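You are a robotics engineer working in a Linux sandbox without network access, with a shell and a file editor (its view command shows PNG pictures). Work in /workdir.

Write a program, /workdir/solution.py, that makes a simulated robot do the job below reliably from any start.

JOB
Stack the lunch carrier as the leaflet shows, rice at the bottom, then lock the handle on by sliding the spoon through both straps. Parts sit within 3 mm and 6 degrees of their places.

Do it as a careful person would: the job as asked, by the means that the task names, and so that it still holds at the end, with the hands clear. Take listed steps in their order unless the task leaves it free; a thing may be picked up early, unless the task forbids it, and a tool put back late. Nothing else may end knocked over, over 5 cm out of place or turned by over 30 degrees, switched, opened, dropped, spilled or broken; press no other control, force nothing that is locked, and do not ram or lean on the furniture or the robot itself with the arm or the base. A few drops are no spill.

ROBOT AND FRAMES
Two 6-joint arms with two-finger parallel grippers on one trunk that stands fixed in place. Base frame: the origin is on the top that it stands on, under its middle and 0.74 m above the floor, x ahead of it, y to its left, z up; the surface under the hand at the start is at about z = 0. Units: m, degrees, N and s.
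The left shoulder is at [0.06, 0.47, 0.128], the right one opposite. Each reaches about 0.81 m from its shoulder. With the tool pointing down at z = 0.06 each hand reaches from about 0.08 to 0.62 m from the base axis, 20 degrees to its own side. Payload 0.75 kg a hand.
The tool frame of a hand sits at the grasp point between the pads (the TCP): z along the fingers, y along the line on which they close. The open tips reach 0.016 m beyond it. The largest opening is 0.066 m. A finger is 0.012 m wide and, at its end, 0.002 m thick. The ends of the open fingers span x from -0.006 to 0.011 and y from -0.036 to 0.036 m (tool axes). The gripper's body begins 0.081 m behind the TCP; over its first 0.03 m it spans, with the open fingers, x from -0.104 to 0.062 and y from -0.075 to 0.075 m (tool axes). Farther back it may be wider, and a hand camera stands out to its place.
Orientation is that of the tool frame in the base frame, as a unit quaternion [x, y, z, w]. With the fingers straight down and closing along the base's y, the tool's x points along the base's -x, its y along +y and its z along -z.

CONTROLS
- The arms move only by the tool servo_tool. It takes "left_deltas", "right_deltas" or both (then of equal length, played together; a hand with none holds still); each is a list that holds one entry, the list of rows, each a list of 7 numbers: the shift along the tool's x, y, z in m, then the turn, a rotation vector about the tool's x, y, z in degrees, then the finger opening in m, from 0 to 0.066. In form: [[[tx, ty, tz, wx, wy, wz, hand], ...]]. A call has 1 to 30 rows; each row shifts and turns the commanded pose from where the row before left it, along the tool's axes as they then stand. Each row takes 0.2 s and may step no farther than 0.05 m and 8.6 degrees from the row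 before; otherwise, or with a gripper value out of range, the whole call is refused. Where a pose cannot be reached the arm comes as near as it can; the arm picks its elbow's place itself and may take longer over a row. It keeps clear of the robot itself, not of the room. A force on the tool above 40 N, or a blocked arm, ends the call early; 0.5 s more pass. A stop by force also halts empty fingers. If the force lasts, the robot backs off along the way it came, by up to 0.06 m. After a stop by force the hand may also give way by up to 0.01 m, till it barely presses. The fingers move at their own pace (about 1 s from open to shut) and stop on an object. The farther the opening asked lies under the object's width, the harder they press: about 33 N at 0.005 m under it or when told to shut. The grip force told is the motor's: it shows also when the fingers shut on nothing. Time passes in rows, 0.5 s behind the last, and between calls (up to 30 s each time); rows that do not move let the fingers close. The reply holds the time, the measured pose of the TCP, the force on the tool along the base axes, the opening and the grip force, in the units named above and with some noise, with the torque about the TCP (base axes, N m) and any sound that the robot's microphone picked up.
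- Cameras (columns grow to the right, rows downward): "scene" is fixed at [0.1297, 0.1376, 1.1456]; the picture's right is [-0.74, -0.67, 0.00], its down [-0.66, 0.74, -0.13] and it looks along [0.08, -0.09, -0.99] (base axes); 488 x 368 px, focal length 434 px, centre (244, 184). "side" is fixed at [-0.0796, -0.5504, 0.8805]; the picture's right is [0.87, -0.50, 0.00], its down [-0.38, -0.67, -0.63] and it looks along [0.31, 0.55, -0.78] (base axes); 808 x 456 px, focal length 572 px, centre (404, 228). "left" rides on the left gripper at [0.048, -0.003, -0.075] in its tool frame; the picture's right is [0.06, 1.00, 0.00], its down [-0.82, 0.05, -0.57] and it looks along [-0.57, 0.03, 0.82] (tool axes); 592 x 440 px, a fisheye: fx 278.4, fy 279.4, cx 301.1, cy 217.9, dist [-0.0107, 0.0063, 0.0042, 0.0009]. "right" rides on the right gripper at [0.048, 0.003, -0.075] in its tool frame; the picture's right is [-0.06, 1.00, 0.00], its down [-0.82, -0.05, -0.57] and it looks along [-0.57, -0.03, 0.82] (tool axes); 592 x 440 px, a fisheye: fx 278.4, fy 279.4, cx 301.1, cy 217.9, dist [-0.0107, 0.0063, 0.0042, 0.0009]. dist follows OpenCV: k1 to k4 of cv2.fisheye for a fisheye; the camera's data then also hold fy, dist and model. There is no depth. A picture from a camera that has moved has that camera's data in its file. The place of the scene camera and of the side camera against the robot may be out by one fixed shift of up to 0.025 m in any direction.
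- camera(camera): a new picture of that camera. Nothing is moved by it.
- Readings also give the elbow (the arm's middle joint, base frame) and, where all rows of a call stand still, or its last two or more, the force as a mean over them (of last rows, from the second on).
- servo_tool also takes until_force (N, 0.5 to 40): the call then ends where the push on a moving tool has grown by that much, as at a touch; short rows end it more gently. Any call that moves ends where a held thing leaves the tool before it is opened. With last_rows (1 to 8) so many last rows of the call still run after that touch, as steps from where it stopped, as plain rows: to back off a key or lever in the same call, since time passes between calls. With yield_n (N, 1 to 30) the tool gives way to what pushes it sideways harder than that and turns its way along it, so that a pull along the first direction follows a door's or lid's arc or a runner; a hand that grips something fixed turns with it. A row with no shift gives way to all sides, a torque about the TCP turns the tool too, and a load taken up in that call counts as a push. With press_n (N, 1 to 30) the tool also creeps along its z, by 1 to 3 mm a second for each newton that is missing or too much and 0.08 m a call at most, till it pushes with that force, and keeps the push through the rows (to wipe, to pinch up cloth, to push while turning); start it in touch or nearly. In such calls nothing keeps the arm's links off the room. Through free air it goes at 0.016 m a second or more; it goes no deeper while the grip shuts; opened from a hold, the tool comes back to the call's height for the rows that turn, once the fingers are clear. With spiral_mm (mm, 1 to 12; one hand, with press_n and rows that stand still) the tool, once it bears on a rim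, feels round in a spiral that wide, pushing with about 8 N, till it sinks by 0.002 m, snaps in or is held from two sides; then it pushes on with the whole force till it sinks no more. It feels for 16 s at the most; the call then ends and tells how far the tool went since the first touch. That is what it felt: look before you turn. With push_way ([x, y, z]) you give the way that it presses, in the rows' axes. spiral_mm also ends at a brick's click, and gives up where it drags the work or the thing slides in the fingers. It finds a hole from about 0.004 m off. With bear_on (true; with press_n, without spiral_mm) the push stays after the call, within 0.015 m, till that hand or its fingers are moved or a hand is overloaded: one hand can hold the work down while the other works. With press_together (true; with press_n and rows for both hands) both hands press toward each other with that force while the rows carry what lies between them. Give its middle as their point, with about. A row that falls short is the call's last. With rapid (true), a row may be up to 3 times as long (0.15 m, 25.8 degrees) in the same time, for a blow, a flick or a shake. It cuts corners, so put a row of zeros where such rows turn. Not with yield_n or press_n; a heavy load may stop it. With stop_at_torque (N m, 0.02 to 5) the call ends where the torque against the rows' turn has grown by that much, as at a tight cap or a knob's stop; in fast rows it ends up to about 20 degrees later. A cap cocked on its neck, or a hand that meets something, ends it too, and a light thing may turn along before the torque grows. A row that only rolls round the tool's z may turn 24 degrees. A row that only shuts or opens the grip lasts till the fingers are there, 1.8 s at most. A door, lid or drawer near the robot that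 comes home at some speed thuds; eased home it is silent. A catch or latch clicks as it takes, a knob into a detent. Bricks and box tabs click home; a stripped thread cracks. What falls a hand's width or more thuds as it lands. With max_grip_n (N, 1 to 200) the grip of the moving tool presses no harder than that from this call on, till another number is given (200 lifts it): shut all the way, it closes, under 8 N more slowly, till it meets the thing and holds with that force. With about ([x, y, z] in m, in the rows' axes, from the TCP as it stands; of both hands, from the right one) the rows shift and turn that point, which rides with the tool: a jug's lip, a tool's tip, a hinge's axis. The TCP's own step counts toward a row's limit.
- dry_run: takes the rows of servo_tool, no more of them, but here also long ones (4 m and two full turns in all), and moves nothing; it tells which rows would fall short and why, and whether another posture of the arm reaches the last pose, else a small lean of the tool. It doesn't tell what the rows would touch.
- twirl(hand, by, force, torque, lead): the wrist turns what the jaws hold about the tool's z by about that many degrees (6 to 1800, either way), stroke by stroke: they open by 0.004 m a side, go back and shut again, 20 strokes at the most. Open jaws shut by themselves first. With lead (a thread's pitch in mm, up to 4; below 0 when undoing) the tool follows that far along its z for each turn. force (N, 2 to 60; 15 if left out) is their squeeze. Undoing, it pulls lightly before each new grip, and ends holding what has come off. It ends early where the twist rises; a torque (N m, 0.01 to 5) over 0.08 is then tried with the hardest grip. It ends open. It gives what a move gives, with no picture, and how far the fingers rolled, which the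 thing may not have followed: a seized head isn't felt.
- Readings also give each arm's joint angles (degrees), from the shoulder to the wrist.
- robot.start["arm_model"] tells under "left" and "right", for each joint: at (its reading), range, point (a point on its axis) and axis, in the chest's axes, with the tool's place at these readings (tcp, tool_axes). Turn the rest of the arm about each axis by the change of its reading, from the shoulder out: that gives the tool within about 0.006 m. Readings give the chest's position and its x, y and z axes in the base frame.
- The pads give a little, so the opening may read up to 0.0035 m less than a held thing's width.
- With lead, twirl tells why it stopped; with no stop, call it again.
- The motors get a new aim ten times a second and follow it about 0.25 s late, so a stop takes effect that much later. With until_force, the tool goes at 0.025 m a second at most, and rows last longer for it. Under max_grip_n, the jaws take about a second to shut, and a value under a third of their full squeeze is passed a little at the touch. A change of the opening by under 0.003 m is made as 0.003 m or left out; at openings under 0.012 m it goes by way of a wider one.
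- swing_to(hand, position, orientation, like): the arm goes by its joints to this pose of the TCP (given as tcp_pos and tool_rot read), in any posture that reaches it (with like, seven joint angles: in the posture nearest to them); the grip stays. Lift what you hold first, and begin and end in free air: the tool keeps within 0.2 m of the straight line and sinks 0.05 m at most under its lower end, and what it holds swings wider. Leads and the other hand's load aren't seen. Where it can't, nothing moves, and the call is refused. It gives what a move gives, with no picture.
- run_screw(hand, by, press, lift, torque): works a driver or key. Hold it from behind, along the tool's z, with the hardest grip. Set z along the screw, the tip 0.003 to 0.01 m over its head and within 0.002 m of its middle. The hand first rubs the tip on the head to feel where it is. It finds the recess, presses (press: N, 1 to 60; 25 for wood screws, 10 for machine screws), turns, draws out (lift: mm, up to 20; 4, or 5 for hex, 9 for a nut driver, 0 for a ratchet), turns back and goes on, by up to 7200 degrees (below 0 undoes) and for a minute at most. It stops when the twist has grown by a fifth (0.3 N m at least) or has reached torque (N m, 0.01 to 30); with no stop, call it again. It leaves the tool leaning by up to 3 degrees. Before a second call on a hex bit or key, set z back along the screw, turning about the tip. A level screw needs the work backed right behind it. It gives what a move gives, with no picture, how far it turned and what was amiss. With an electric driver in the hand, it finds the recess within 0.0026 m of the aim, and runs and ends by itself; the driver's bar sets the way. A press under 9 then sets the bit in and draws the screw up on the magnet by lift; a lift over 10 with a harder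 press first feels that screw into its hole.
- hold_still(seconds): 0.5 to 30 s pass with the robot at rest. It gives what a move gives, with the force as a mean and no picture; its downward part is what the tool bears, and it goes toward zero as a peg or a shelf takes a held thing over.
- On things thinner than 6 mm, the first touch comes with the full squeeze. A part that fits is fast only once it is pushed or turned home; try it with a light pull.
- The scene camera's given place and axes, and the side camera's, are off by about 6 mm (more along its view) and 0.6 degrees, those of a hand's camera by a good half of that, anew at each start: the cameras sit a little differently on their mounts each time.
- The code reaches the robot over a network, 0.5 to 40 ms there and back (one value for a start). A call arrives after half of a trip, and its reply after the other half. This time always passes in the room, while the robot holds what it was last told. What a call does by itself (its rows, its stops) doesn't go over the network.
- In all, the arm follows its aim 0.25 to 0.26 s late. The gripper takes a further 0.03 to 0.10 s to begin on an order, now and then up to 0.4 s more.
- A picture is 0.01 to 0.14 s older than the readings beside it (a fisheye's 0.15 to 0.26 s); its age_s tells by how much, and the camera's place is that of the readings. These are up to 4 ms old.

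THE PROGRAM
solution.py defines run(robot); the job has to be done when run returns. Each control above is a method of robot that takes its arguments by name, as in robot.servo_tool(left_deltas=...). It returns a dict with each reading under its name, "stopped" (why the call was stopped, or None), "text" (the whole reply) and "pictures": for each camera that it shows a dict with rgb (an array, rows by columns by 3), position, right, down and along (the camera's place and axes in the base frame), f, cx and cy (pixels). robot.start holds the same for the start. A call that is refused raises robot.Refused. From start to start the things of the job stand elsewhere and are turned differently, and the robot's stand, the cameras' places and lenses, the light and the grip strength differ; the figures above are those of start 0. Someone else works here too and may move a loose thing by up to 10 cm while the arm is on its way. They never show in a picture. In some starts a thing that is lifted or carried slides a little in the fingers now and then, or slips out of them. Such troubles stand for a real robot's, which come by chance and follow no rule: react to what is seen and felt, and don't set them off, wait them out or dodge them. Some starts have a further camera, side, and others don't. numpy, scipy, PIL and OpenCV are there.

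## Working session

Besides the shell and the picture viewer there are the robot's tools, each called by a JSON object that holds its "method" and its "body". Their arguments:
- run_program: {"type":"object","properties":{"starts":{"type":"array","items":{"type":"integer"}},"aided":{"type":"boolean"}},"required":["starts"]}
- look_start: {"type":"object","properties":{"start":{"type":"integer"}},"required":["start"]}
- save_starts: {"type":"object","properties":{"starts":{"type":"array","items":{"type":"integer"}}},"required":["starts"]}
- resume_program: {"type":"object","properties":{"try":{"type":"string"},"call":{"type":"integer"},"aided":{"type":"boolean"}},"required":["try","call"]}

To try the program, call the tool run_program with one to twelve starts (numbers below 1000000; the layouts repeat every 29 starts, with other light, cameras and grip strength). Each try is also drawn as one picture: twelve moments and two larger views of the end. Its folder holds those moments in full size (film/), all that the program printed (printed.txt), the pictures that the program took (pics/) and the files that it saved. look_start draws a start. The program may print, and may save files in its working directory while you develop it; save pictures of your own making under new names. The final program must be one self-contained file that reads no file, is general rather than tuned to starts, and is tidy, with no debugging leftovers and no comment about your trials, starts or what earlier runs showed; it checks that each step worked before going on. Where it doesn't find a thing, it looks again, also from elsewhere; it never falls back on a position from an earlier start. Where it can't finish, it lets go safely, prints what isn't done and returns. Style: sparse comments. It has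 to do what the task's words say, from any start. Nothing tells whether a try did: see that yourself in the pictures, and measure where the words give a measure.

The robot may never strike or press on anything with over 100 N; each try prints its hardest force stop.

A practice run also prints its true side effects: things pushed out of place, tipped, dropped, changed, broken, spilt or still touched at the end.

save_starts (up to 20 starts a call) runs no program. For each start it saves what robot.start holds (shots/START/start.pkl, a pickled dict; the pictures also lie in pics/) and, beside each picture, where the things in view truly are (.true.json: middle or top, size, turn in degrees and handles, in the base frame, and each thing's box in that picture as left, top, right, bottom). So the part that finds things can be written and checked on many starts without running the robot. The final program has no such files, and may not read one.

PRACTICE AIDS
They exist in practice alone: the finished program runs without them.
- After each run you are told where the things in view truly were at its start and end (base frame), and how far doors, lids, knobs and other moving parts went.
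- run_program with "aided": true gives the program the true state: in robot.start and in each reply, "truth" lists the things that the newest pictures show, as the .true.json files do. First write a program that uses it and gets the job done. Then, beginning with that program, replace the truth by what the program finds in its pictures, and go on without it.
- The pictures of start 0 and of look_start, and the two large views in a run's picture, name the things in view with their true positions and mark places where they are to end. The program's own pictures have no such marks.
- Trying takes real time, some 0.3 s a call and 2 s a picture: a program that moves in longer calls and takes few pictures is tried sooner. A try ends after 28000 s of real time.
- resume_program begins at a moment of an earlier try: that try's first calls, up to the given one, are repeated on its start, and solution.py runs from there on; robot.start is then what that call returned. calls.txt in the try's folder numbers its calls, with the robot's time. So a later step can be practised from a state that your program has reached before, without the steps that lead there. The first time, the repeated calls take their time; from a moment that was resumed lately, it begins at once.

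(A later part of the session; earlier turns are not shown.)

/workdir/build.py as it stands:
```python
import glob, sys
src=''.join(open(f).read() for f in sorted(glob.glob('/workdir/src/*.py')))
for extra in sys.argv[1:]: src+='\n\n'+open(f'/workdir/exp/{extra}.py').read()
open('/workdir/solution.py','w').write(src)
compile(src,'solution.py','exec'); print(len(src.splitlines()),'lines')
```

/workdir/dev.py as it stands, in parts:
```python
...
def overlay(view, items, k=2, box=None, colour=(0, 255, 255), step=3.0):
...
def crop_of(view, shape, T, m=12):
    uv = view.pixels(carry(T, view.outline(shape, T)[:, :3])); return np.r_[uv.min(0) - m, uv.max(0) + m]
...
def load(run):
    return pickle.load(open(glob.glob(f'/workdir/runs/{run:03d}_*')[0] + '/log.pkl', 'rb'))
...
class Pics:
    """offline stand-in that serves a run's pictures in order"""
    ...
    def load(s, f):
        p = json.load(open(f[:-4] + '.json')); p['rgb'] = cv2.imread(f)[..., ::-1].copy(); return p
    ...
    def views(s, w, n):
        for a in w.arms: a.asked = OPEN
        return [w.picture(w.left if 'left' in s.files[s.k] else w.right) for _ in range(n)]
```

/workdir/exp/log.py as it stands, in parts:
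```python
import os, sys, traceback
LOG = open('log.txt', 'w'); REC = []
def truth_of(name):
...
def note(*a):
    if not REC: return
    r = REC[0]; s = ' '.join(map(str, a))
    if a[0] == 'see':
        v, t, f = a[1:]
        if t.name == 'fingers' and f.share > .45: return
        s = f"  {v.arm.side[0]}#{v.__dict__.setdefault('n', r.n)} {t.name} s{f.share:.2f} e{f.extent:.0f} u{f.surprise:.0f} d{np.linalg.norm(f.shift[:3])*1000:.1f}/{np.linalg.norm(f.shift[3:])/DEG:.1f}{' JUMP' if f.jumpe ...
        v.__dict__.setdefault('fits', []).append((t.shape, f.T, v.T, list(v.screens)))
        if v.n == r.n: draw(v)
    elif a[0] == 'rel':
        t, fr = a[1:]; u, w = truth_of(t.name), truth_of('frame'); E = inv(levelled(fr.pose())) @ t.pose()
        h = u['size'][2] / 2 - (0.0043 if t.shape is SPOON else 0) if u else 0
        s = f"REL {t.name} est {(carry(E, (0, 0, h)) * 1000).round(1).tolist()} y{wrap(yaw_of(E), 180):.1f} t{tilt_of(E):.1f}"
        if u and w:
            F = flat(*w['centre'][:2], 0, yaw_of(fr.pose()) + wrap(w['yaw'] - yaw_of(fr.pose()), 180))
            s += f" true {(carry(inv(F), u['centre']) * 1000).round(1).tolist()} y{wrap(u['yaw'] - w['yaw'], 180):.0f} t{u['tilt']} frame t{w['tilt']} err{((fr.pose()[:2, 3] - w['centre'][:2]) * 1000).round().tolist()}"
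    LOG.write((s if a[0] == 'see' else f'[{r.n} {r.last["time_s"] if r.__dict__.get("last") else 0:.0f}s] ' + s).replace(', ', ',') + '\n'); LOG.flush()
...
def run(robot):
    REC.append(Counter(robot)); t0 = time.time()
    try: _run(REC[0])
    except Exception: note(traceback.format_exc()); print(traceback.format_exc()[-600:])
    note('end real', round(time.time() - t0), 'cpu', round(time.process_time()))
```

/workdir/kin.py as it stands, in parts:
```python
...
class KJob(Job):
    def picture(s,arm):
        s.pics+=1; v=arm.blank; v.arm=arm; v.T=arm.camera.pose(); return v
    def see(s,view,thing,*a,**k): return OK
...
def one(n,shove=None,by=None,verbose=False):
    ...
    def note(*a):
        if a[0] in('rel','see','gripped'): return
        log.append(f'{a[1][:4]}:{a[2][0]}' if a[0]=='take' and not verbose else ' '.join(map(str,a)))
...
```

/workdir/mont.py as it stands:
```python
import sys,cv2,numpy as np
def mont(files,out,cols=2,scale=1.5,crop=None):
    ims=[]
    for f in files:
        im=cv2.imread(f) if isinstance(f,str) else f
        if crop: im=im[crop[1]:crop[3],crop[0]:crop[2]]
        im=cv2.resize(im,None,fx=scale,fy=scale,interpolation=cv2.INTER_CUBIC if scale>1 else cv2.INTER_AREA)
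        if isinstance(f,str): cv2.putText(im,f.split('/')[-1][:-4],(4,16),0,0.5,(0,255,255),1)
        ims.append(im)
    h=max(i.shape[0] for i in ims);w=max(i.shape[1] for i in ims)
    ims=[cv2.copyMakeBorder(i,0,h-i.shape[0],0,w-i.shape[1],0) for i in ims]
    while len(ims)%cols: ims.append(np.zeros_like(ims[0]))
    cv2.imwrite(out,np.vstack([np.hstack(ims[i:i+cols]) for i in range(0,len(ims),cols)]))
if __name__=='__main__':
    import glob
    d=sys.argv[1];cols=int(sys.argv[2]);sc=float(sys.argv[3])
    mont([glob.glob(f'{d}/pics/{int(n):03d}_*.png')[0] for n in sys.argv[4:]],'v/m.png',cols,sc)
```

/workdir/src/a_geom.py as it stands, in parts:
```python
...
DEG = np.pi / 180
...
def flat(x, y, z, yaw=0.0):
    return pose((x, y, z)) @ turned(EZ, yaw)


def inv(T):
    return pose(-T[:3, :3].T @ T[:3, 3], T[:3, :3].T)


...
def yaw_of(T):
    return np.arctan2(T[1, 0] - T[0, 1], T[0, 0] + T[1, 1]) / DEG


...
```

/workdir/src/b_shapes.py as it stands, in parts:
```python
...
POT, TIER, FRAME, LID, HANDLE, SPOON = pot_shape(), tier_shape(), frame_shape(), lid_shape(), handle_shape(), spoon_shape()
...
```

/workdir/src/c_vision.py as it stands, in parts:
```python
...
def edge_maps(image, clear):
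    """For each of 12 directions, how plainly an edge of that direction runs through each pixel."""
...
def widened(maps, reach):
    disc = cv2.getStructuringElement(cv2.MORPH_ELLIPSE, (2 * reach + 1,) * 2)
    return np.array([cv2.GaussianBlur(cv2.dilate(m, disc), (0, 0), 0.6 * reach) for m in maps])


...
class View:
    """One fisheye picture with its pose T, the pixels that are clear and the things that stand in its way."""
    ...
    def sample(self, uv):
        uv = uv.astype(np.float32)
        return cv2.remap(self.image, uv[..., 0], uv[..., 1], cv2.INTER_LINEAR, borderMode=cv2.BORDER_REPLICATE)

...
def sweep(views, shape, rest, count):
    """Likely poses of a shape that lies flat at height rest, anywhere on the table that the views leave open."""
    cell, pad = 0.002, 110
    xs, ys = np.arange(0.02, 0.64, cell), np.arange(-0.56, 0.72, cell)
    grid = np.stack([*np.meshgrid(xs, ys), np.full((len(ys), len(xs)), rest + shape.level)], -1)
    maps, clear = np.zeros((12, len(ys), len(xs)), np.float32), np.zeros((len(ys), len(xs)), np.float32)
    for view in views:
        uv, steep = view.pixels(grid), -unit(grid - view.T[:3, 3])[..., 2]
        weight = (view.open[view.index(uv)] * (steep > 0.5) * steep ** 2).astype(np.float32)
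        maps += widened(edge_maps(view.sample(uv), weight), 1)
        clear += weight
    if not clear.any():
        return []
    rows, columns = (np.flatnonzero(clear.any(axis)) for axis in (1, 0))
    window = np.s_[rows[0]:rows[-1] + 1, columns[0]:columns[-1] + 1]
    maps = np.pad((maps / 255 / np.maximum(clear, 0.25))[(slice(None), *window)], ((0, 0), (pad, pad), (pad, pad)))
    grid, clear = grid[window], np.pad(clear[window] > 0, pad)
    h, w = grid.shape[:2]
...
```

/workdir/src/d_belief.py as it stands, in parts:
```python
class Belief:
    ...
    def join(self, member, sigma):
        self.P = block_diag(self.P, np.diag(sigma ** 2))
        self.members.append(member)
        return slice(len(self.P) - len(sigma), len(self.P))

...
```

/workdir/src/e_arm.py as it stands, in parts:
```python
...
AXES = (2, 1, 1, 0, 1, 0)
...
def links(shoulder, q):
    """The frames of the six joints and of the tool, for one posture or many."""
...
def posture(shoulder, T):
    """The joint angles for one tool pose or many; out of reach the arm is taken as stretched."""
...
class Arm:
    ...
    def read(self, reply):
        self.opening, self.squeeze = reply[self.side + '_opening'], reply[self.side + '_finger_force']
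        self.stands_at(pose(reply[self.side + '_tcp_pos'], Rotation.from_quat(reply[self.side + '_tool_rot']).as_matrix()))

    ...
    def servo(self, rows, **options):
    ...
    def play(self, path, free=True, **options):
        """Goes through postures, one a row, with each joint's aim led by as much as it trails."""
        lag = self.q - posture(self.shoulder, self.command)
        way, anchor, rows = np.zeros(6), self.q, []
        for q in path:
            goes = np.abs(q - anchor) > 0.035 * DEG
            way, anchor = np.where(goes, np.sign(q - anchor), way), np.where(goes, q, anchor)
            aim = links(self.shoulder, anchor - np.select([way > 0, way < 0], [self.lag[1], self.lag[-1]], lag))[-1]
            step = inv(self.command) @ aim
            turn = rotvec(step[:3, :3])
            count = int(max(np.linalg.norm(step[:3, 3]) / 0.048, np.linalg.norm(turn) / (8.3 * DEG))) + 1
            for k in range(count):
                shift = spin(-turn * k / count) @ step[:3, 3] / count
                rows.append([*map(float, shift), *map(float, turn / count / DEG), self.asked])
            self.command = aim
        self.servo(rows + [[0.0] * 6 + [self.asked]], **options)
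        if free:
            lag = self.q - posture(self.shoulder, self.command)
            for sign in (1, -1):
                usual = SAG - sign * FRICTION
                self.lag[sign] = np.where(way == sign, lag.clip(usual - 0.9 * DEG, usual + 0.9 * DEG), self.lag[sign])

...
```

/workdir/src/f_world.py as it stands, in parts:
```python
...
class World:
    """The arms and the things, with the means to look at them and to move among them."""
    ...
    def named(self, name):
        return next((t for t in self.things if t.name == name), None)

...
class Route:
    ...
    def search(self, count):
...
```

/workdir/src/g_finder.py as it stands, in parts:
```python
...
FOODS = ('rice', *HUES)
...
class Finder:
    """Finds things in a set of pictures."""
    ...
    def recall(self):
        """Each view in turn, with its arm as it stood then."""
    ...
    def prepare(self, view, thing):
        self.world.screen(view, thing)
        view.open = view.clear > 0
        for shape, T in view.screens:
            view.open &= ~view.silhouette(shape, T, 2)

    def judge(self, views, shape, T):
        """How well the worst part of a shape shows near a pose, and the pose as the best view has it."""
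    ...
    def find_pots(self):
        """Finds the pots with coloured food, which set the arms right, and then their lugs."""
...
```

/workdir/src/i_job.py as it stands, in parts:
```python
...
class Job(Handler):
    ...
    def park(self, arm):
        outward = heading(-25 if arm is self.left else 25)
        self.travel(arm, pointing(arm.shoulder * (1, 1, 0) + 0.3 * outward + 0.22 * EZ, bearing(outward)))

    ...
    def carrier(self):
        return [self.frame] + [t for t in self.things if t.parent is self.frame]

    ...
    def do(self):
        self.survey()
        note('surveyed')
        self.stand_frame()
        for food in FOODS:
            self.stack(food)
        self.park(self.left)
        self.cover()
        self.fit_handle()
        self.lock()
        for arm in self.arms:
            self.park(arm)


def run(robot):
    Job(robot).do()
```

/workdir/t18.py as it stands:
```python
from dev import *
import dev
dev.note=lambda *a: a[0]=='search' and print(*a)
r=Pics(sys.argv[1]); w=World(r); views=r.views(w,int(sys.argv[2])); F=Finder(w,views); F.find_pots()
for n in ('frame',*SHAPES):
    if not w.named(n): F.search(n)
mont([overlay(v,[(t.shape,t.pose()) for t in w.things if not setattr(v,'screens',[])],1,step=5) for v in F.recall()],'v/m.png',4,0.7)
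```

View /workdir/v/m.png

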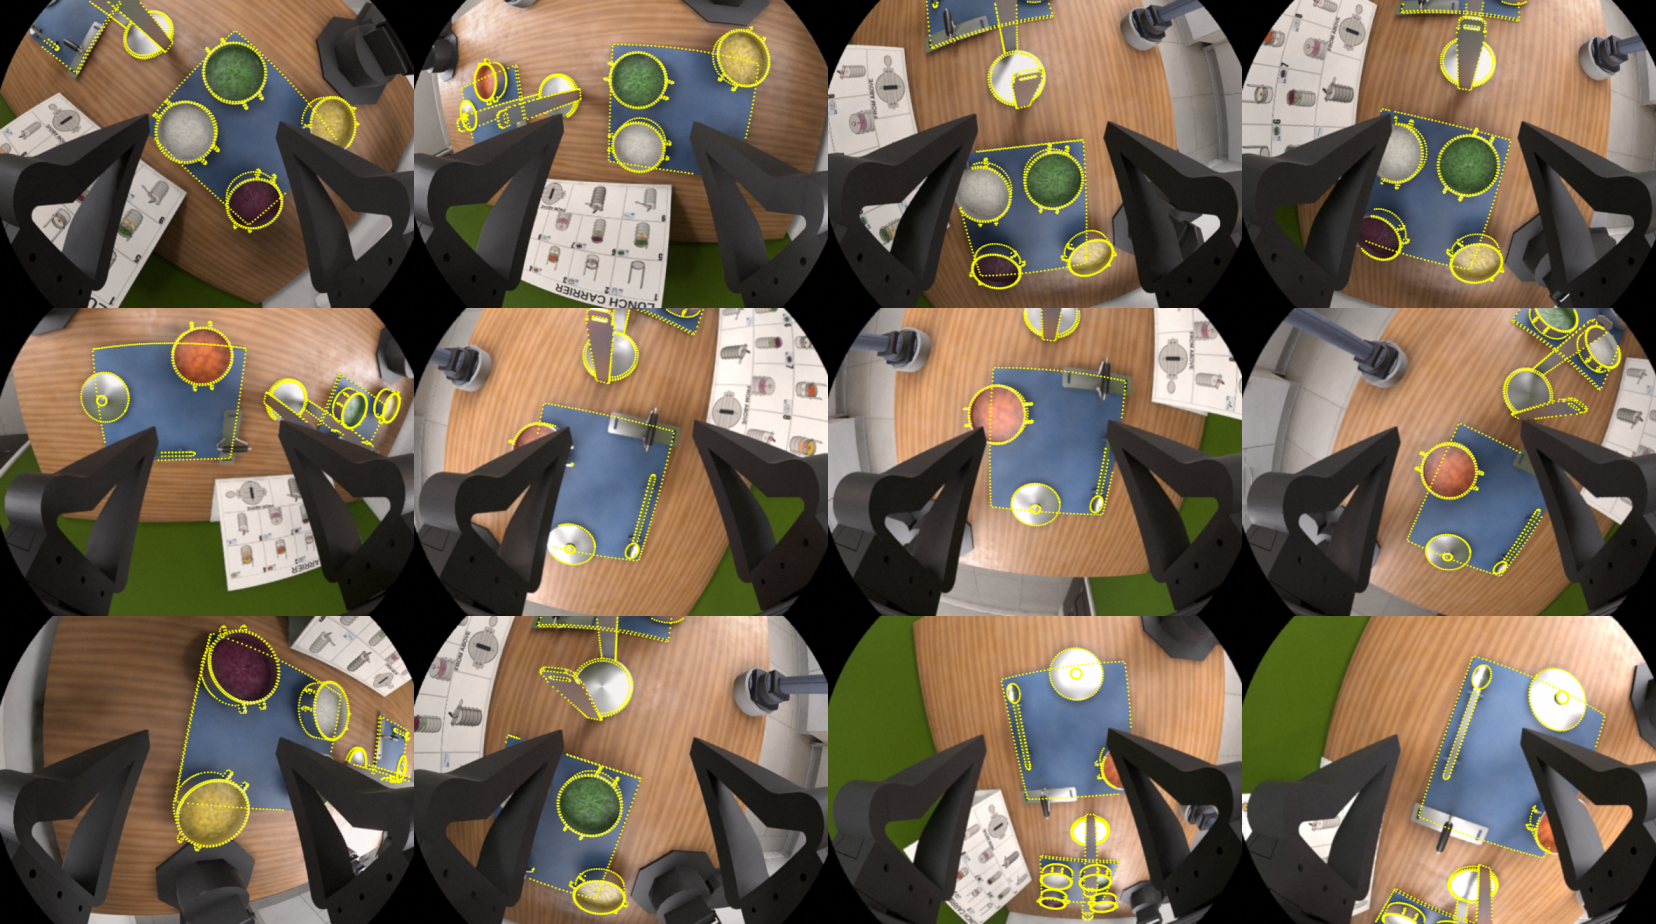

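```bash
cd /workdir && export OMP_NUM_THREADS=1 OPENBLAS_NUM_THREADS=1 && cat > t19.py <<'E'
from dev import *
import dev
r=Pics('009_start6'); w=World(r); views=r.views(w,8); F=Finder(w,views); F.find_pots()
for n in ('frame','rice'): F.search(n)
for v in F.recall(): F.prepare(v,None)
G=flat(.417,-.051,.008,-177); print(F.judge(views,HANDLE,G))
for T in sweep(views,HANDLE,.008,20): print(T[:2,3],round(yaw_of(T)),end=' | ')
print()
for v in views[4:]: print([(T[:2,3].round(3).tolist(),round(yaw_of(T))) for T in sweep([v],HANDLE,.008,3)])
mont([overlay(v,[(HANDLE,G)],4,crop_of(v,HANDLE,G)) for v in views[4:7]],'v/m.png',3,1)
E
python t19.py
```

```text
(np.float64(0.6242299514995322), array([[-0.9984,  0.0556,  0.0021,  0.417 ],
       [-0.0556, -0.9984,  0.0071, -0.0488],
       [ 0.0025,  0.007 ,  1.    ,  0.0074],
       [ 0.    ,  0.    ,  0.    ,  1.    ]]))
[0.31 0.09] 173 | [0.346 0.132] 91 | [0.348 0.056] 91 | [0.346 0.112] 94 | [0.35 0.03] 91 | [0.276 0.03 ] 94 | [0.312 0.072] 5 | [0.28 0.12] 76 | [0.43  0.078] 178 | [0.386 0.134] 91 | [0.388 0.052] 91 | [ 0.418 -0.05 ] 3 | [0.274 0.052] 94 | [0.382 0.032] 84 | [0.39  0.112] 86 | [ 0.286 -0.062] 3 | [0.27  0.102] 97 | [0.274 0.144] 89 | [0.196 0.096] 175 | [0.426 0.05 ] 165 | 
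[([0.418, -0.05], 3), ([0.232, 0.286], 84), ([0.608, -0.05], 178)]
[([0.418, -0.052], 3), ([0.284, -0.064], 0), ([0.51, 0.244], 91)]
[([0.418, -0.052], 3), ([0.268, -0.064], 178), ([0.286, -0.066], 5)]
[([0.6, 0.2], 25), ([0.282, -0.066], 5), ([0.3, -0.062], 5)]
```

View /workdir/v/m.png

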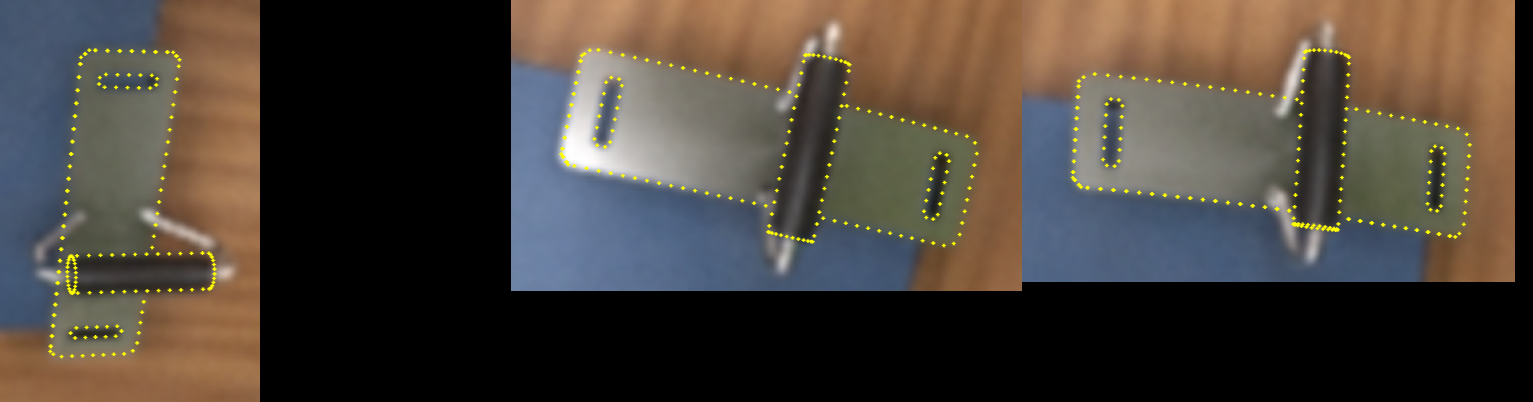

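```bash
cd /workdir && export OMP_NUM_THREADS=1 OPENBLAS_NUM_THREADS=1 && python - <<'E'
s=open('src/c_vision.py').read()
s=s.replace("maps += widened(edge_maps(view.sample(uv), weight), 1)","maps += widened(edge_maps(view.sample(uv), cv2.erode(np.float32(weight > 0), None)), 1) * weight")
open('src/c_vision.py','w').write(s)
E
python t18.py 009_start6 8; sed -n '/take lid/,/take spoon/p' runs/009_start0/log.txt | grep "#" | tr '\n' '|' | sed 's/  */ /g' | cut -c1-2600; sed -n 305,345p runs/009_start0/calls.txt | cut -c1-100 | head -5
```

```text
search frame [0.55, 0.16, 0.15]
search rice [0.48, 0.18, 0.16]
search handle [0.62, 0.47, 0.2]
search lid [0.43, 0.19, 0.15]
search spoon [0.58, 0.52, 0.32]
search board [0.7, 0.62, 0.51]
search other board [0.63, 0.47, 0.39]
 r#305 lid s0.75 e159 u4 d2.0/1.2| r#308 lid s0.70 e171 u4 d1.4/0.8| r#313 lid s0.76 e165 u0 d1.1/1.4| l#316 frame s0.64 e182 u6 d2.1/0.3| l#320 frame s0.62 e132 u1 d0.3/0.2| l#320 rice s0.00 e0 u0 d0.0/0.0| l#320 lid s0.66 e136 u10 d2.2/1.7| r#321 frame s0.43 e75 u3 d1.4/0.1| r#321 rice s0.00 e0 u0 d0.0/0.0| r#321 lid s0.62 e166 u1 d0.3/0.6| l#326 frame s0.68 e121 u0 d0.3/0.1| l#326 rice s0.00 e0 u0 d0.0/0.0| l#326 lid s0.65 e132 u4 d1.1/0.5| r#327 frame s0.39 e47 u1 d0.3/0.1| r#327 rice s0.00 e0 u0 d0.0/0.0| r#327 lid s0.59 e166 u1 d0.3/0.4| l#332 frame s0.60 e166 u0 d0.2/0.1| l#332 rice s0.00 e0 u0 d0.0/0.0| l#332 lid s0.62 e120 u2 d0.3/0.7| r#333 frame s0.00 e0 u0 d0.0/0.0| r#333 rice s0.00 e0 u0 d0.0/0.0| r#333 lid s0.63 e166 u1 d0.3/0.4| l#339 frame s0.64 e146 u0 d0.3/0.1| l#339 rice s0.00 e0 u0 d0.0/0.0| l#339 lid s0.69 e131 u0 d0.4/0.2| r#340 frame s0.45 e116 u2 d0.8/0.1| r#340 rice s0.00 e0 u0 d0.0/0.0| r#340 lid s0.59 e167 u1 d0.1/0.4| l#342 frame s0.69 e121 u0 d0.2/0.1| l#342 rice s0.00 e0 u0 d0.0/0.0|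 l#342 lid s0.65 e125 u1 d1.9/0.8 JUMP| r#343 frame s0.40 e129 u1 d0.6/0.0| r#343 rice s0.00 e0 u0 d0.0/0.0| r#343 lid s0.56 e167 u2 d1.3/0.4| l#346 lid s0.63 e148 u1 d1.6/0.4| r#350 handle s0.75 e274 u0 d0.7/0.1| r#353 handle s0.70 e320 u1 d0.6/0.3| r#360 handle s0.57 e340 u0 d1.9/0.5| l#362 frame s0.60 e198 u1 d0.4/0.2| l#364 frame s0.42 e197 u1 d0.5/0.2| l#364 lid s0.51 e137 u0 d0.2/0.1| l#364 handle s0.59 e257 u7 d1.6/1.2| r#365 frame s0.15 e174 u3 d1.1/0.3| r#365 lid s0.31 e115 u0 d0.6/0.1| r#365 handle s0.48 e338 u2 d0.4/0.6| l#370 frame s0.48 e197 u1 d0.2/0.2| l#370 lid s0.58 e135 u1 d0.3/0.2| l#370 handle s0.58 e244 u1 d0.3/0.4| r#371 frame s0.17 e172 u1 d0.4/0.1| r#371 lid s0.31 e116 u0 d0.4/0.1| r#371 handle s0.48 e339 u1 d0.2/0.4| l#374 frame s0.51 e197 u1 d0.2/0.1| l#374 lid s0.64 e137 u0 d0.4/0.1| l#374 handle s0.56 e239 u1 d0.5/0.3| r#375 frame s0.16 e168 u1 d0.2/0.1| r#375 lid s0.33 e116 u0 d0.3/0.1| r#375 handle s0.48 e339 u0 d0.2/0.2| l#377 frame s0.45 e197 u0 d0.2/0.1| l#377 lid s0.51 e137 u0 d0.2/0.0| l#377 handle s0.58 e253 u1 d0.1/0.3| r#378 frame s0.19 e177 u3 d0.9/0.2| r#378 lid s0.32 e118 u0 d0.2/0.0| r#378 handle s0.47 e338 u0 d0.1/0.2| l#383 frame s0.45 e197 u0 d0.2/0.1| l#383 lid s0.51 e137 u0 d0.2/0.0| l#383 handle s0.58 e252 u0 d0.2/0.2| r#384 frame s0.16 e178 u1 d0.2/0.1| r#384 lid s0.33 e119 u0 d0.3/0.1| r#384 handle s0.44 e338 u0 d0.1/0.1| l#386 frame s0.41 e197 u0 d0.2/0.1| l#386 lid s0.46 e137 u0 d0.1/0.0| l#386 handle s0.61 e241 u1 d0.2/0.4| r#387 frame s0.24 e187 u1 d0.5/0.3| r#387 lid s0.35 e124 u1 d0.4/0.1| r
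305 508.5 s camera
306 510.0 s servo_tool
307 512.6 s servo_tool
308 512.6 s camera
309 514.0 s servo_tool
```

```bash
cd /workdir && export OMP_NUM_THREADS=1 OPENBLAS_NUM_THREADS=1 && cat > t20.py <<'E'
from dev import *
r=Pics('009_start0'); w=World(r); a=w.right
fs=[f for f in r.files if 'right' in f]
for f in fs[-31:-10]:
    v=View(r.load(f)); T=v.T@inv(a.mount); print(f[-13:],(posture(a.shoulder,T)/DEG).round(1),T[:3,3].round(4))
E
python t20.py
```

```text
346_right.png [ 14.8  -5.1 135.6  25.9  67.3  48.9] [ 0.2445 -0.3379  0.0609]
351_right.png [ 17.9  -9.3 135.   25.5  70.2  53.7] [ 0.235  -0.3284  0.0811]
360_right.png [  73.9   27.7   47.1  -20.2   87.6 -143.6] [0.2761 0.029  0.2658]
366_right.png [  73.7   26.9   47.   -18.9   87.2 -142.9] [0.2736 0.0293 0.2733]
372_right.png [  73.    25.9   46.5  -19.1   86.7 -143.5] [0.2795 0.0264 0.286 ]
379_right.png [  73.1   23.8   58.2  -19.4   78.3 -140.2] [0.2785 0.0268 0.2435]
383_right.png [  73.1   23.1   61.8  -19.6   75.2 -139.5] [0.2784 0.0268 0.2302]
390_right.png [ 34.8  10.6 100.1  27.5  58.1  18.9] [ 0.3768 -0.1546  0.1273]
393_right.png [ 37.7  16.7 100.3  29.9  51.6  16.7] [ 0.3762 -0.1272  0.084 ]
401_right.png [39.8 16.3 96.6 27.3 55.2 21.1] [ 0.3703 -0.1139  0.1038]
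406_right.png [66.9 24.1 46.2 -1.9 83.4 90.4] [0.2816 0.0315 0.2998]
412_right.png [66.9 24.2 45.5 -2.6 83.5 91.2] [0.2841 0.0315 0.3026]
416_right.png [66.8 23.9 45.7 -2.6 83.2 91.3] [0.2849 0.0307 0.3049]
419_right.png [67.  23.7 47.1 -2.8 82.4 91.2] [0.2835 0.0311 0.2992]
425_right.png [66.9 23.5 47.6 -3.  81.9 91.3] [0.2848 0.0313 0.2985]
428_right.png [66.8 22.3 51.3 -3.  78.7 91.7] [0.2861 0.0311 0.291 ]
435_right.png [66.9 21.7 52.8 -2.9 77.7 91.2] [0.2846 0.0306 0.2883]
438_right.png [66.8 20.7 56.8 -2.9 74.7 91.2] [0.2846 0.0302 0.2761]
444_right.png [ 25.8  15.1  91.1  -2.9  73.2 -66.2] [ 0.4479 -0.2929  0.1187]
447_right.png [ 25.8  18.6  97.6  -2.8  63.  -67.4] [ 0.446  -0.293   0.0607]
456_right.png [ 26.4  16.9  95.7  -4.2  64.8 -66. ] [ 0.4519 -0.2903  0.0832]
```

```bash
cd /workdir && export OMP_NUM_THREADS=1 OPENBLAS_NUM_THREADS=1 && python - <<'E'
s=open('src/e_arm.py').read()
s=s.replace("        self.servo(rows + [[0.0] * 6 + [self.asked]], **options)\n","        before = self.q\n        self.servo(rows + [[0.0] * 6 + [self.asked]], **options)\n        note('move', self, before, path, way, free)\n")
open('src/e_arm.py','w').write(s)
s=open('src/i_job.py').read()
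s=s.replace('''        return [self.frame] + [t for t in self.things if t.parent is self.frame]''','''        return [self.frame] + sorted((t for t in self.things if t.parent is self.frame), key=lambda t: t.local[2, 3])''')
s=s.replace('''        for arm in self.arms:
            self.park(arm)

''','''        for arm in self.arms:
            self.park(arm)
        self.see(self.picture(self.left), self.frame)
        self.picture(self.right)
        note('rel', self.named('spoon'), self.frame)

''')
open('src/i_job.py','w').write(s)
s=open('exp/log.py').read()
s=s.replace("    if a[0] == 'see':\n        v, t, f","""    if a[0] == 'move':
        arm, before, path, way, free = a[1:]
        MOVES.append(dict(n=r.n, side=arm.side, before=before, goal=path[-1], rows=len(path), way=way, free=free, q=arm.q, cmd=posture(arm.shoulder, arm.command), held=arm.held and arm.held.name, text=r.last['text'], force=r.last[arm.side + '_wrist_force']))
        return
    if a[0] == 'see':
        v, t, f""")
s=s.replace("REC = []","REC = []; MOVES = []")
s=s.replace("    r = REC[0]; s = ' '.join(map(str, a))","    r = REC[0]; s = ' '.join(map(str, a)) if a[0] not in ('see', 'move') else ''")
s=s.replace("    note('end real'","    pickle.dump(MOVES, open('moves.pkl', 'wb')); pickle.dump({k: v for k, v in robot.start.items() if k != 'pictures'}, open('start.pkl', 'wb'))\n    note('end real'")
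open('exp/log.py','w').write(s)
s=open('kin.py').read()
s=s.replace("('rel','see','gripped')","('rel','see','gripped','move')")
open('kin.py','w').write(s)
E
cat > lg.sh <<'E'
#!/bin/bash
# short log: last REL of each run of RELs, no 'see' lines
for d in "$@"; do echo "== $d"; grep -v "^  [lr]#" runs/$d/log.txt | sed -n '/surveyed/,$p' | grep -v "gripped\|surveyed" | awk '/REL /{l=$0; next} {if(l)print l; l=""; print} END{if(l)print l}' | sed 's/ q \[.*//; s/ frame t0//; s/ err.*//' | cut -c1-170; done
E
chmod +x lg.sh; python build.py rec log
```

```text
1538 lines
```

{"method": "run_program", "body": {"starts": [6,16,13,22], "aided": true}}

```text
start 6: the program ran to its end; ended at 216 s after 109 calls; force stops 0; side effects: none; picture: runs/010_start6/film.png
truly, at the start (base frame, m): carrier frame middle [0.31, 0.08, 0.124], turned -90.0 degrees; rice tier middle [0.421, 0.28, 0.031], turned -97.0 degrees; sambar tier middle [0.232, -0.139, 0.031], turned -172.0 degrees; kootu tier middle [0.239, 0.486, 0.031], turned 148.0 degrees; beans tier middle [0.287, 0.284, 0.031], turned 70.0 degrees; beetroot tier middle [0.45, 0.462, 0.031], turned 19.0 degrees; carrier lid middle [0.322, -0.334, 0.02], turned 78.0 degrees; carrier handle middle [0.417, -0.051, 0.037], turned -177.0 degrees; locking spoon middle [0.456, -0.234, 0.019], turned -89.0 degrees; draining board middle [0.347, -0.199, 0.01], turned -89.0 degrees; lunch carrier leaflet middle [0.636, 0.146, 0.133], turned -88.0 degrees; draining board middle [0.359, 0.368, 0.004], turned -97.0 degrees
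truly, at the end (base frame, m): carrier frame middle [0.281, 0.041, 0.124], turned -114.0 degrees; rice tier middle [0.281, 0.04, 0.027], turned 66.0 degrees; sambar tier middle [0.23, -0.14, 0.031], turned -173.0 degrees; kootu tier middle [0.239, 0.486, 0.031], turned 148.0 degrees; beans tier middle [0.287, 0.284, 0.031], turned 70.0 degrees; beetroot tier middle [0.45, 0.462, 0.031], turned 19.0 degrees; carrier lid middle [0.322, -0.334, 0.02], turned 78.0 degrees; carrier handle middle [0.417, -0.051, 0.037], turned -177.0 degrees; locking spoon middle [0.456, -0.234, 0.019], turned -89.0 degrees; draining board middle [0.347, -0.199, 0.01], turned -89.0 degrees; draining board middle [0.359, 0.368, 0.004], turned -97.0 degrees; lunch carrier leaflet middle [0.636, 0.146, 0.133], turned -88.0 degrees
lift
    arm.glide(raised(arm.tool.pose(), 0.05))
    ~~~~~~~~~^^^^^^^^^^^^^^^^^^^^^^^^^^^^^^^
  File "solution.py", line 754, in glide
    self.play(path, **options)
    ~~~~~~~~~^^^^^^^^^^^^^^^^^
  File "solution.py", line 736, in play
    self.servo(rows + [[0.0] * 6 + [self.asked]], **options)
    ~~~~~~~~~~^^^^^^^^^^^^^^^^^^^^^^^^^^^^^^^^^^^^^^^^^^^^^^
  File "solution.py", line 718, in servo
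    raise Trouble(f'the {self.side} arm {reply["stopped"]}')
<run_path>.Trouble: the right arm stopped in row 7 (right hand): the held thing left the tool; the commanded pose is now the measured one

start 16: the program ran to its end; ended at 459 s after 275 calls; force stops 0; side effects: none; picture: runs/010_start16/film.png
truly, at the start (base frame, m): carrier frame middle [0.21, 0.133, 0.124], turned 9.0 degrees; rice tier middle [0.367, 0.101, 0.023], turned 91.0 degrees; sambar tier middle [0.149, -0.055, 0.029], turned -176.0 degrees; kootu tier middle [0.248, 0.538, 0.031], turned -146.0 degrees; beans tier middle [0.247, 0.315, 0.031], turned 49.0 degrees; beetroot tier middle [0.44, 0.546, 0.03], turned -40.0 degrees; carrier lid middle [0.241, -0.284, 0.02], turned -164.0 degrees; carrier handle middle [0.335, -0.065, 0.037], turned -90.0 degrees; locking spoon middle [0.403, -0.172, 0.019], turned -90.0 degrees; draining board middle [0.295, -0.135, 0.01], turned -90.0 degrees; lunch carrier leaflet middle [0.58, 0.13, 0.133], turned -90.0 degrees; draining board middle [0.315, 0.419, 0.004], turned -83.0 degrees
truly, at the end (base frame, m): carrier frame middle [0.24, 0.09, 0.124], turned 73.0 degrees; rice tier middle [0.24, 0.09, 0.027], turned 73.0 degrees; sambar tier middle [0.24, 0.089, 0.067], turned -107.0 degrees; kootu tier middle [0.24, 0.089, 0.107], turned -107.0 degrees; beans tier middle [0.24, 0.09, 0.147], turned -107.0 degrees; beetroot tier middle [0.428, 0.541, 0.031], turned -46.0 degrees; carrier lid middle [0.241, -0.284, 0.02], turned -164.0 degrees; carrier handle middle [0.335, -0.065, 0.037], turned -90.0 degrees; locking spoon middle [0.403, -0.172, 0.019], turned -90.0 degrees; draining board middle [0.315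, 0.419, 0.004], turned -83.0 degrees; draining board middle [0.295, -0.135, 0.01], turned -90.0 degrees; lunch carrier leaflet middle [0.58, 0.13, 0.133], turned -90.0 degrees
n lift
    arm.glide(raised(arm.tool.pose(), 0.05))
    ~~~~~~~~~^^^^^^^^^^^^^^^^^^^^^^^^^^^^^^^
  File "solution.py", line 754, in glide
    self.play(path, **options)
    ~~~~~~~~~^^^^^^^^^^^^^^^^^
  File "solution.py", line 736, in play
    self.servo(rows + [[0.0] * 6 + [self.asked]], **options)
    ~~~~~~~~~~^^^^^^^^^^^^^^^^^^^^^^^^^^^^^^^^^^^^^^^^^^^^^^
  File "solution.py", line 718, in servo
    raise Trouble(f'the {self.side} arm {reply["stopped"]}')
<run_path>.Trouble: the left arm stopped in row 7 (left hand): the held thing left the tool; the commanded pose is now the measured one

start 13: the program ran to its end; ended at 745 s after 507 calls; force stops 0; side effects: none; picture: runs/010_start13/film.png
truly, at the start (base frame, m): carrier frame middle [0.311, 0.08, 0.124], turned -91.0 degrees; rice tier middle [0.43, 0.263, 0.031], turned -36.0 degrees; sambar tier middle [0.204, -0.075, 0.03], turned 36.0 degrees; kootu tier middle [0.292, 0.469, 0.031], turned 171.0 degrees; beans tier middle [0.26, 0.228, 0.031], turned -87.0 degrees; beetroot tier middle [0.489, 0.433, 0.029], turned 79.0 degrees; carrier lid middle [0.261, -0.296, 0.02], turned 123.0 degrees; carrier handle middle [0.385, -0.115, 0.037], turned -90.0 degrees; locking spoon middle [0.453, -0.222, 0.019], turned -90.0 degrees; draining board middle [0.345, -0.185, 0.01], turned -90.0 degrees; lunch carrier leaflet middle [0.633, 0.084, 0.133], turned -89.0 degrees; draining board middle [0.345, 0.345, 0.004], turned -90.0 degrees
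truly, at the end (base frame, m): carrier frame middle [0.292, 0.045, 0.124], turned -114.0 degrees; rice tier middle [0.293, 0.045, 0.027], turned -114.0 degrees; sambar tier middle [0.293, 0.044, 0.067], turned 66.0 degrees; kootu tier middle [0.292, 0.044, 0.107], turned -114.0 degrees; beans tier middle [0.292, 0.044, 0.147], turned -114.0 degrees; beetroot tier middle [0.291, 0.045, 0.187], turned 66.0 degrees; carrier lid middle [0.291, 0.045, 0.216], turned 48.0 degrees; carrier handle middle [0.289, 0.045, 0.258], turned -114.0 degrees; locking spoon middle [0.282, 0.026, 0.231], turned -114.0 degrees; draining board middle [0.345, 0.345, 0.004], turned -90.0 degrees; draining board middle [0.345, -0.185, 0.01], turned -90.0 degrees; spice box lid middle [0.4, -0.38, -0.142], turned -90.0 degrees; draining board middle [0.35, -0.38, -0.176], turned -90.0 degrees; lunch carrier leaflet middle [0.633, 0.084, 0.133], turned -89.0 degrees

start 22: the program ran to its end; ended at 751 s after 465 calls; force stops 0; side effects: none; picture: runs/010_start22/film.png
truly, at the start (base frame, m): carrier frame middle [0.247, 0.084, 0.124], turned 133.0 degrees; rice tier middle [0.416, 0.274, 0.031], turned -93.0 degrees; sambar tier middle [0.231, -0.101, 0.031], turned -101.0 degrees; kootu tier middle [0.254, 0.465, 0.031], turned 87.0 degrees; beans tier middle [0.285, 0.292, 0.031], turned 96.0 degrees; beetroot tier middle [0.361, 0.455, 0.031], turned 54.0 degrees; carrier lid middle [0.334, -0.312, 0.02], turned 174.0 degrees; carrier handle middle [0.385, -0.111, 0.037], turned -89.0 degrees; locking spoon middle [0.454, -0.218, 0.019], turned -89.0 degrees; draining board middle [0.346, -0.182, 0.01], turned -89.0 degrees; lunch carrier leaflet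 middle [0.621, 0.066, 0.133], turned -91.0 degrees; draining board middle [0.349, 0.358, 0.004], turned -93.0 degrees
truly, at the end (base frame, m): carrier frame middle [0.284, 0.038, 0.124], turned 66.0 degrees; rice tier middle [0.284, 0.038, 0.027], turned 66.0 degrees; sambar tier middle [0.285, 0.038, 0.067], turned -114.0 degrees; kootu tier middle [0.284, 0.037, 0.107], turned -114.0 degrees; beans tier middle [0.284, 0.037, 0.147], turned -114.0 degrees; beetroot tier middle [0.283, 0.039, 0.187], turned 66.0 degrees; carrier lid middle [0.283, 0.038, 0.216], turned 119.0 degrees; carrier handle middle [0.281, 0.038, 0.257], turned -114.0 degrees; locking spoon middle [0.274, 0.018, 0.23], turned -113.0 degrees; draining board middle [0.349, 0.358, 0.004], turned -93.0 degrees; draining board middle [0.346, -0.182, 0.01], turned -89.0 degrees; lunch carrier leaflet middle [0.621, 0.066, 0.133], turned -91.0 degrees
```

```bash
cd /workdir && export OMP_NUM_THREADS=1 OPENBLAS_NUM_THREADS=1 && ./lg.sh 010_start13 010_start22 | grep -v take; grep -h JUMP runs/010*/log.txt | tr '\n' '|'; cat > t21.py <<'E'
from dev import *
for d in sys.argv[1:]:
    M=pickle.load(open(f'runs/{d}/moves.pkl','rb')); k=[i for i,m in enumerate(M) if m['held']=='lid']
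    for m in M[k[0]:k[0]+14]:
        sh=np.array([.06,.47 if m['side']=='left' else -.47,.128]); e=(links(sh,m['q'])[-1]-links(sh,m['goal'])[-1])[:3,3]*1000
        print(m['n'],m['rows'],'miss',e.round(1),'dq',((m['goal']-m['before'])/DEG)[:5].round(1),'err',((m['q']-m['goal'])/DEG)[:5].round(2),'lag',((m['q']-m['cmd'])/DEG)[:5].round(2))
E
python t21.py 010_start13 | sed 's/  */ /g'
```

```text
== 010_start13
[98 186s] REL rice est [0.8,-0.6,25.1] y0.4 t0.2 true [-0.5,-1.3,27.0] y0 t0
[158 268s] REL sambar est [0.1,-1.0,65.6] y0.3 t0.3 true [-0.5,-1.3,67.0] y0 t0
[216 349s] REL kootu est [1.2,-0.4,106.2] y-0.1 t0.4 true [0.0,0.0,107.0] y-1 t0
[259 412s] REL beans est [0.6,-0.7,145.9] y0.2 t0.5 true [-0.5,-1.3,147.0] y0 t0
[314 487s] REL beetroot est [0.0,0.1,186.4] y-0.0 t0.6 true [-0.4,0.9,187.0] y0 t0
[366 560s] REL lid est [-1.5,-0.6,205.3] y40.0 t0.5
[418 627s] REL handle est [-0.7,1.8,257.8] y-0.5 t3.2 true [-1.2,2.7,258.0] y-1 t4
[507 745s] REL spoon est [-21.8,0.2,231.0] y-0.2 t0.8 true [-21.4,1.4,231.0] y0 t3
[507 745s] end real 1026 cpu 114
== 010_start22
[89 180s] REL rice est [0.6,0.1,26.4] y-0.0 t0.1 true [0.0,0.0,27.0] y0 t0
[128 240s] REL sambar est [1.2,-0.4,65.6] y0.4 t0.2 true [0.4,-0.9,67.0] y1 t0
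[206 374s] REL kootu est [-0.0,-0.0,106.5] y0.0 t0.0 true [-0.9,-0.4,107.0] y0 t0
[242 431s] REL beans est [-0.0,-0.0,146.5] y0.0 t0.0 true [-0.9,-0.4,147.0] y0 t0
[291 498s] REL beetroot est [-0.0,-0.0,186.5] y-0.0 t0.0 true [0.5,1.3,187.0] y0 t0
[327 563s] REL lid est [-0.8,-0.7,217.2] y60.0 t0.5 true [-0.4,0.9,216.0] y53 t0
[374 628s] REL handle est [-0.4,1.8,257.5] y-0.2 t2.5 true [-1.2,2.7,257.0] y0 t3
[465 751s] REL spoon est [-22.3,0.1,232.0] y0.3 t0.4 true [-22.3,1.0,230.0] y1 t3
[465 751s] end real 969 cpu 108
  r#154 sambar s0.56 e208 u0 d1.6/1.7 JUMP|  l#176 kootu s0.71 e349 u3 d3.5/4.7 JUMP|  l#182 frame s0.56 e46 u3 d3.4/3.3 JUMP|  r#335 lid s0.73 e147 u3 d4.8/1.8 JUMP|  l#384 handle s0.77 e188 u14 d13.0/14.2 JUMP|  r#385 handle s0.52 e324 u16 d12.8/13.4 JUMP|  l#390 handle s0.79 e182 u11 d11.3/12.7 JUMP|  r#391 handle s0.52 e324 u12 d11.1/11.6 JUMP|  l#396 handle s0.80 e185 u13 d11.7/13.7 JUMP|  r#397 handle s0.56 e324 u18 d11.9/15.0 JUMP|  l#437 spoon s0.82 e57 u2 d2.6/6.1 JUMP|  l#451 spoon s0.69 e76 u1 d1.0/4.5 JUMP|  l#458 spoon s0.72 e75 u2 d2.8/4.9 JUMP|  l#465 spoon s0.74 e81 u3 d1.6/7.1 JUMP|  r#500 spoon s0.58 e168 u4 d1.1/7.8 JUMP|  r#75 rice s0.68 e233 u1 d1.7/2.7 JUMP|  r#113 sambar s0.53 e42 u0 d1.7/2.0 JUMP|  r#119 sambar s0.55 e33 u0 d1.4/1.0 JUMP|  l#170 kootu s0.74 e361 u1 d2.8/3.7 JUMP|  l#323 lid s0.66 e116 u0 d1.4/1.4 JUMP|  l#436 spoon s0.60 e166 u3 d4.9/6.4 JUMP|  l#63 frame s0.62 e55 u2 d1.7/2.6 JUMP|  l#63 rice s0.72 e338 u1 d1.0/3.0 JUMP|326 8 miss [-2. -1.7 -0.9] dq [-0. -7.9 -4.3 -5. 9.9] err [ 0.08 -0.12 0.15 -0.65 0.26] lag [-0.03 0.28 0.43 0.24 0.09]
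328 12 miss [-0.2 1. 3.2] dq [-42.2 -12.6 13.7 32. -47.4] err [-0.62 -0.32 0.12 2.02 0.31] lag [-0.76 0.08 0.02 1.39 0.46]
333 64 miss [ 0.9 3.7 -6.6] dq [ 54.4 39.2 -91.5 -50.1 23.9] err [ 0.25 1.56 -1.44 -0.63 0.82] lag [ 0.13 1.96 -1.68 -0.39 1.23]
336 3 miss [ 2.7 -0.3 1.6] dq [-0.1 -1.9 0.8 1. -0.8] err [ 0.2 -0.16 0.31 -1.41 -0.53] lag [ 0.19 1.79 -0.94 -0.71 0.69]
337 2 miss [-1.2 2.6 -1.7] dq [-0.2 0.2 -0.3 1.4 0.5] err [ 0.15 0.91 -1.31 0.18 0.77] lag [ 0.33 0.49 -0.88 -0.53 0.87]
338 2 miss [-1.3 -1. 0.3] dq [-0.2 -0.9 1.3 -0.2 -0.8] err [ 0.15 -0.21 0.25 -0.16 0.15] lag [ 0.48 1.59 -0.69 -0.55 0.84]
339 2 miss [ 0.4 -0.4 1.9] dq [-0.2 0.2 -0.2 0.2 -0.2] err [-0.03 -0.39 0.42 -0.08 -0.49] lag [ 0.45 0.09 -0.13 -0.61 0.36]
342 2 miss [1. 0.2 2.2] dq [-0.1 0.3 0. 0.6 -0. ] err [-0.03 -0.03 -0.24 -0.19 -0.11] lag [ 0.42 0.06 -0.46 -0.8 0.25]
343 2 miss [ 1.1 0.8 -0.6] dq [0. 0. 0.2 0.2 0.1] err [-0.29 0.21 -0.29 0.61 -0.06] lag [ 0.16 0.31 -0.98 -0.19 0.69]
344 2 miss [-0.2 0.9 -0.6] dq [ 0.3 -0.2 0.3 -0.6 0.1] err [-0.19 0.19 -0.29 0.69 0.05] lag [-0.05 1.78 -1.28 0.14 0.75]
345 2 miss [-1.7 -0.7 -1.2] dq [ 0.2 -0.2 0.3 -0.7 -0.1] err [ 0.28 -0.15 0.43 -0.38 0.09] lag [ 0.22 1.63 -0.82 -0.24 0.34]
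348 2 miss [ 0.1 0.1 -0.6] dq [-0.2 0.2 -0.4 0.4 -0.2] err [ 0.12 0.17 -0.16 -0.36 0.18] lag [ 0.54 0.23 -0.29 -0.55 0.52]
349 2 miss [ 1.5 -1.8 -0.2] dq [-0.1 -0.2 0.2 0.4 -0.2] err [-0.2 0.13 -0.31 0.03 0.6 ] lag [ 0.34 1.77 -1.14 -0.52 1.12]
350 2 miss [1.6 0.1 0.8] dq [ 0.2 -0.1 0.3 -0. -0.6] err [-0.17 0.02 -0.12 0.05 -0.16] lag [ 0.05 1.79 -1.26 -0.5 0.96]
```

```bash
cd /workdir && export OMP_NUM_THREADS=1 OPENBLAS_NUM_THREADS=1 && cat > t22.py <<'E'
from dev import *
for side in ('left','right'):
  for j in range(6):
    s=f'{side[0]}{j}'
    for d in ('010_start13','010_start22','010_start16'):
        M=[m for m in pickle.load(open(f'runs/{d}/moves.pkl','rb')) if m['side']==side and m['free'] and m['held']!='frame']
        X=[];Y=[]
        for m in M:
            dq=(m['q']-m['before'])[j]/DEG
            if m['way'][j]*dq<0.15 or m['rows']>14: continue
            F=links(np.zeros(3),m['q']); T=F[j]; tip=F[-1][:3,3]-0.1*F[-1][:3,2]; x=-np.cross(T[:3,AXES[j]],tip-T[:3,3])[2]
            xl=-np.cross(T[:3,AXES[j]],F[-1][:3,3]-T[:3,3])[2]; w=m['way'][j]
            X.append([1,x,-w,-w*abs(x),xl*(m['held'] in FOODS)]); Y.append((m['q']-m['cmd'])[j]/DEG)
        X,Y=np.array(X),np.array(Y)
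        if len(Y)<15: continue
        c=np.linalg.solve(X.T@X+1e-4*np.eye(5),X.T@Y); c0=np.linalg.lstsq(X[:,[0,2]],Y,rcond=None)[0]
        s+=f' | n{len(Y)} {c.round(2)} r{np.std(Y-X@c):.2f}/{np.std(Y-X[:,[0,2]]@c0):.2f}'
    print(s)
E
python t22.py | sed 's/  */ /g'; sed -n '/take handle/,/take spoon/p' runs/010_start13/log.txt | grep "handle" | cut -c1-100 | head -24
```

```text
l0 | n48 [-0.11 0. 0.06 0. 0. ] r0.27/0.27 | n41 [0.13 0. 0.01 0. 0. ] r0.28/0.28 | n47 [-0.03 0. 0.17 0. 0. ] r0.30/0.30
l1 | n79 [-0.79 2.45 0.05 1.43 0.35] r0.22/0.29 | n65 [-0.17 0.62 -0.17 2.11 0.56] r0.24/0.32 | n67 [-0.89 2.78 -0.11 1.82 0.22] r0.24/0.32
l2 | n89 [0.03 0.21 0.12 0.75 0.54] r0.32/0.33 | n84 [-0.31 2.25 0.36 -0.03 0.95] r0.29/0.33 | n75 [ 0.2 -0.18 0.07 1.11 0.95] r0.33/0.35
l3 | n72 [ -0.07 -15.46 0.15 2.62 46.35] r0.47/0.57 | n50 [-0.14 -5.35 0.18 1.5 16.85] r0.47/0.50 | n42 [ 0.03 -13.38 0.07 8.8 19.08] r0.42/0.48
l4 | n86 [-0.12 8.27 0.03 3.66 2.48] r0.23/0.27 | n79 [-0.13 6.24 0.18 -1.27 -2.2 ] r0.21/0.22 | n82 [-0.04 1.57 0.2 -4.08 -4.28] r0.21/0.21
l5 | n75 [-0.05 0. 0.18 -0. 0. ] r0.49/0.49 | n54 [ 0.16 -0. 0.19 0. 0. ] r0.45/0.45 | n58 [ 0.09 0. 0.24 0. -0. ] r0.45/0.45
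r0 | n47 [0.15 0. 0.09 0. 0. ] r0.21/0.21 | n36 [-0.08 0. 0.12 0. 0. ] r0.12/0.12
r1 | n72 [-1.11 3.32 0.12 1.15 0. ] r0.22/0.39 | n64 [-1. 3.29 -0.11 1.82 0. ] r0.20/0.37
r2 | n73 [ 1.41 -4.31 0.86 -1.75 0. ] r0.36/0.37 | n63 [ 0.47 -1.79 0.12 0.44 0. ] r0.22/0.23
r3 | n61 [-0.14 -9.64 0.05 4.25 0. ] r0.33/0.38 | n61 [ 0.12 -5.25 0.18 0.24 0. ] r0.30/0.31
r4 | n78 [0. 5.4 0.09 1.33 0. ] r0.28/0.31 | n61 [ 0.21 2.89 0.19 -1.09 0. ] r0.23/0.24
r5 | n59 [0.17 0. 0.05 0. 0. ] r0.34/0.34 | n51 [-0.13 0. 0.08 -0. 0. ] r0.24/0.24
[366 560s] take handle right q [ 38.  18. 103.  36.  41.  18.]
  r#370 handle s0.75 e261 u1 d1.5/0.1
  r#373 handle s0.70 e311 u2 d0.7/0.4
  r#380 handle s0.60 e326 u1 d2.7/0.7
  l#384 handle s0.77 e188 u14 d13.0/14.2 JUMP
  r#385 handle s0.52 e324 u16 d12.8/13.4 JUMP
[385 593s] REL handle est [1.9,-0.2,285.8] y-0.1 t0.6 true [2.2,-0.1,287.0] y0 t0 frame t0 err[-1.0,
  l#390 handle s0.79 e182 u11 d11.3/12.7 JUMP
  r#391 handle s0.52 e324 u12 d11.1/11.6 JUMP
[391 599s] REL handle est [0.4,-3.3,289.2] y-0.2 t0.4 true [1.2,-2.7,291.0] y0 t1 frame t0 err[-1.0,
  l#396 handle s0.80 e185 u13 d11.7/13.7 JUMP
  r#397 handle s0.56 e324 u18 d11.9/15.0 JUMP
[397 604s] REL handle est [1.2,-1.0,285.6] y0.2 t1.8 true [1.3,-0.5,287.0] y0 t2 frame t0 err[-1.0,-
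  l#403 handle s0.68 e208 u8 d2.2/0.5
  r#404 handle s0.53 e324 u1 d0.4/0.3
[404 612s] REL handle est [0.8,0.0,283.5] y-0.0 t0.3 true [0.9,0.4,283.0] y0 t0 frame t0 err[-1.0,-2
  l#406 handle s0.70 e197 u1 d0.5/0.1
  r#407 handle s0.48 e307 u1 d0.2/0.2
[407 615s] REL handle est [0.7,0.3,265.0] y0.1 t0.7 true [0.9,0.4,265.0] y0 t0 frame t0 err[-1.0,-2.
  l#411 handle s0.69 e199 u0 d0.2/0.1
  r#412 handle s0.53 e312 u1 d0.4/0.2
[412 620s] REL handle est [0.1,0.2,268.9] y0.1 t0.2 true [0.5,1.3,269.0] y0 t0 frame t0 err[-1.0,-2.
  l#414 handle s0.67 e200 u1 d0.3/0.3
  r#415 handle s0.47 e288 u1 d0.2/0.3
```

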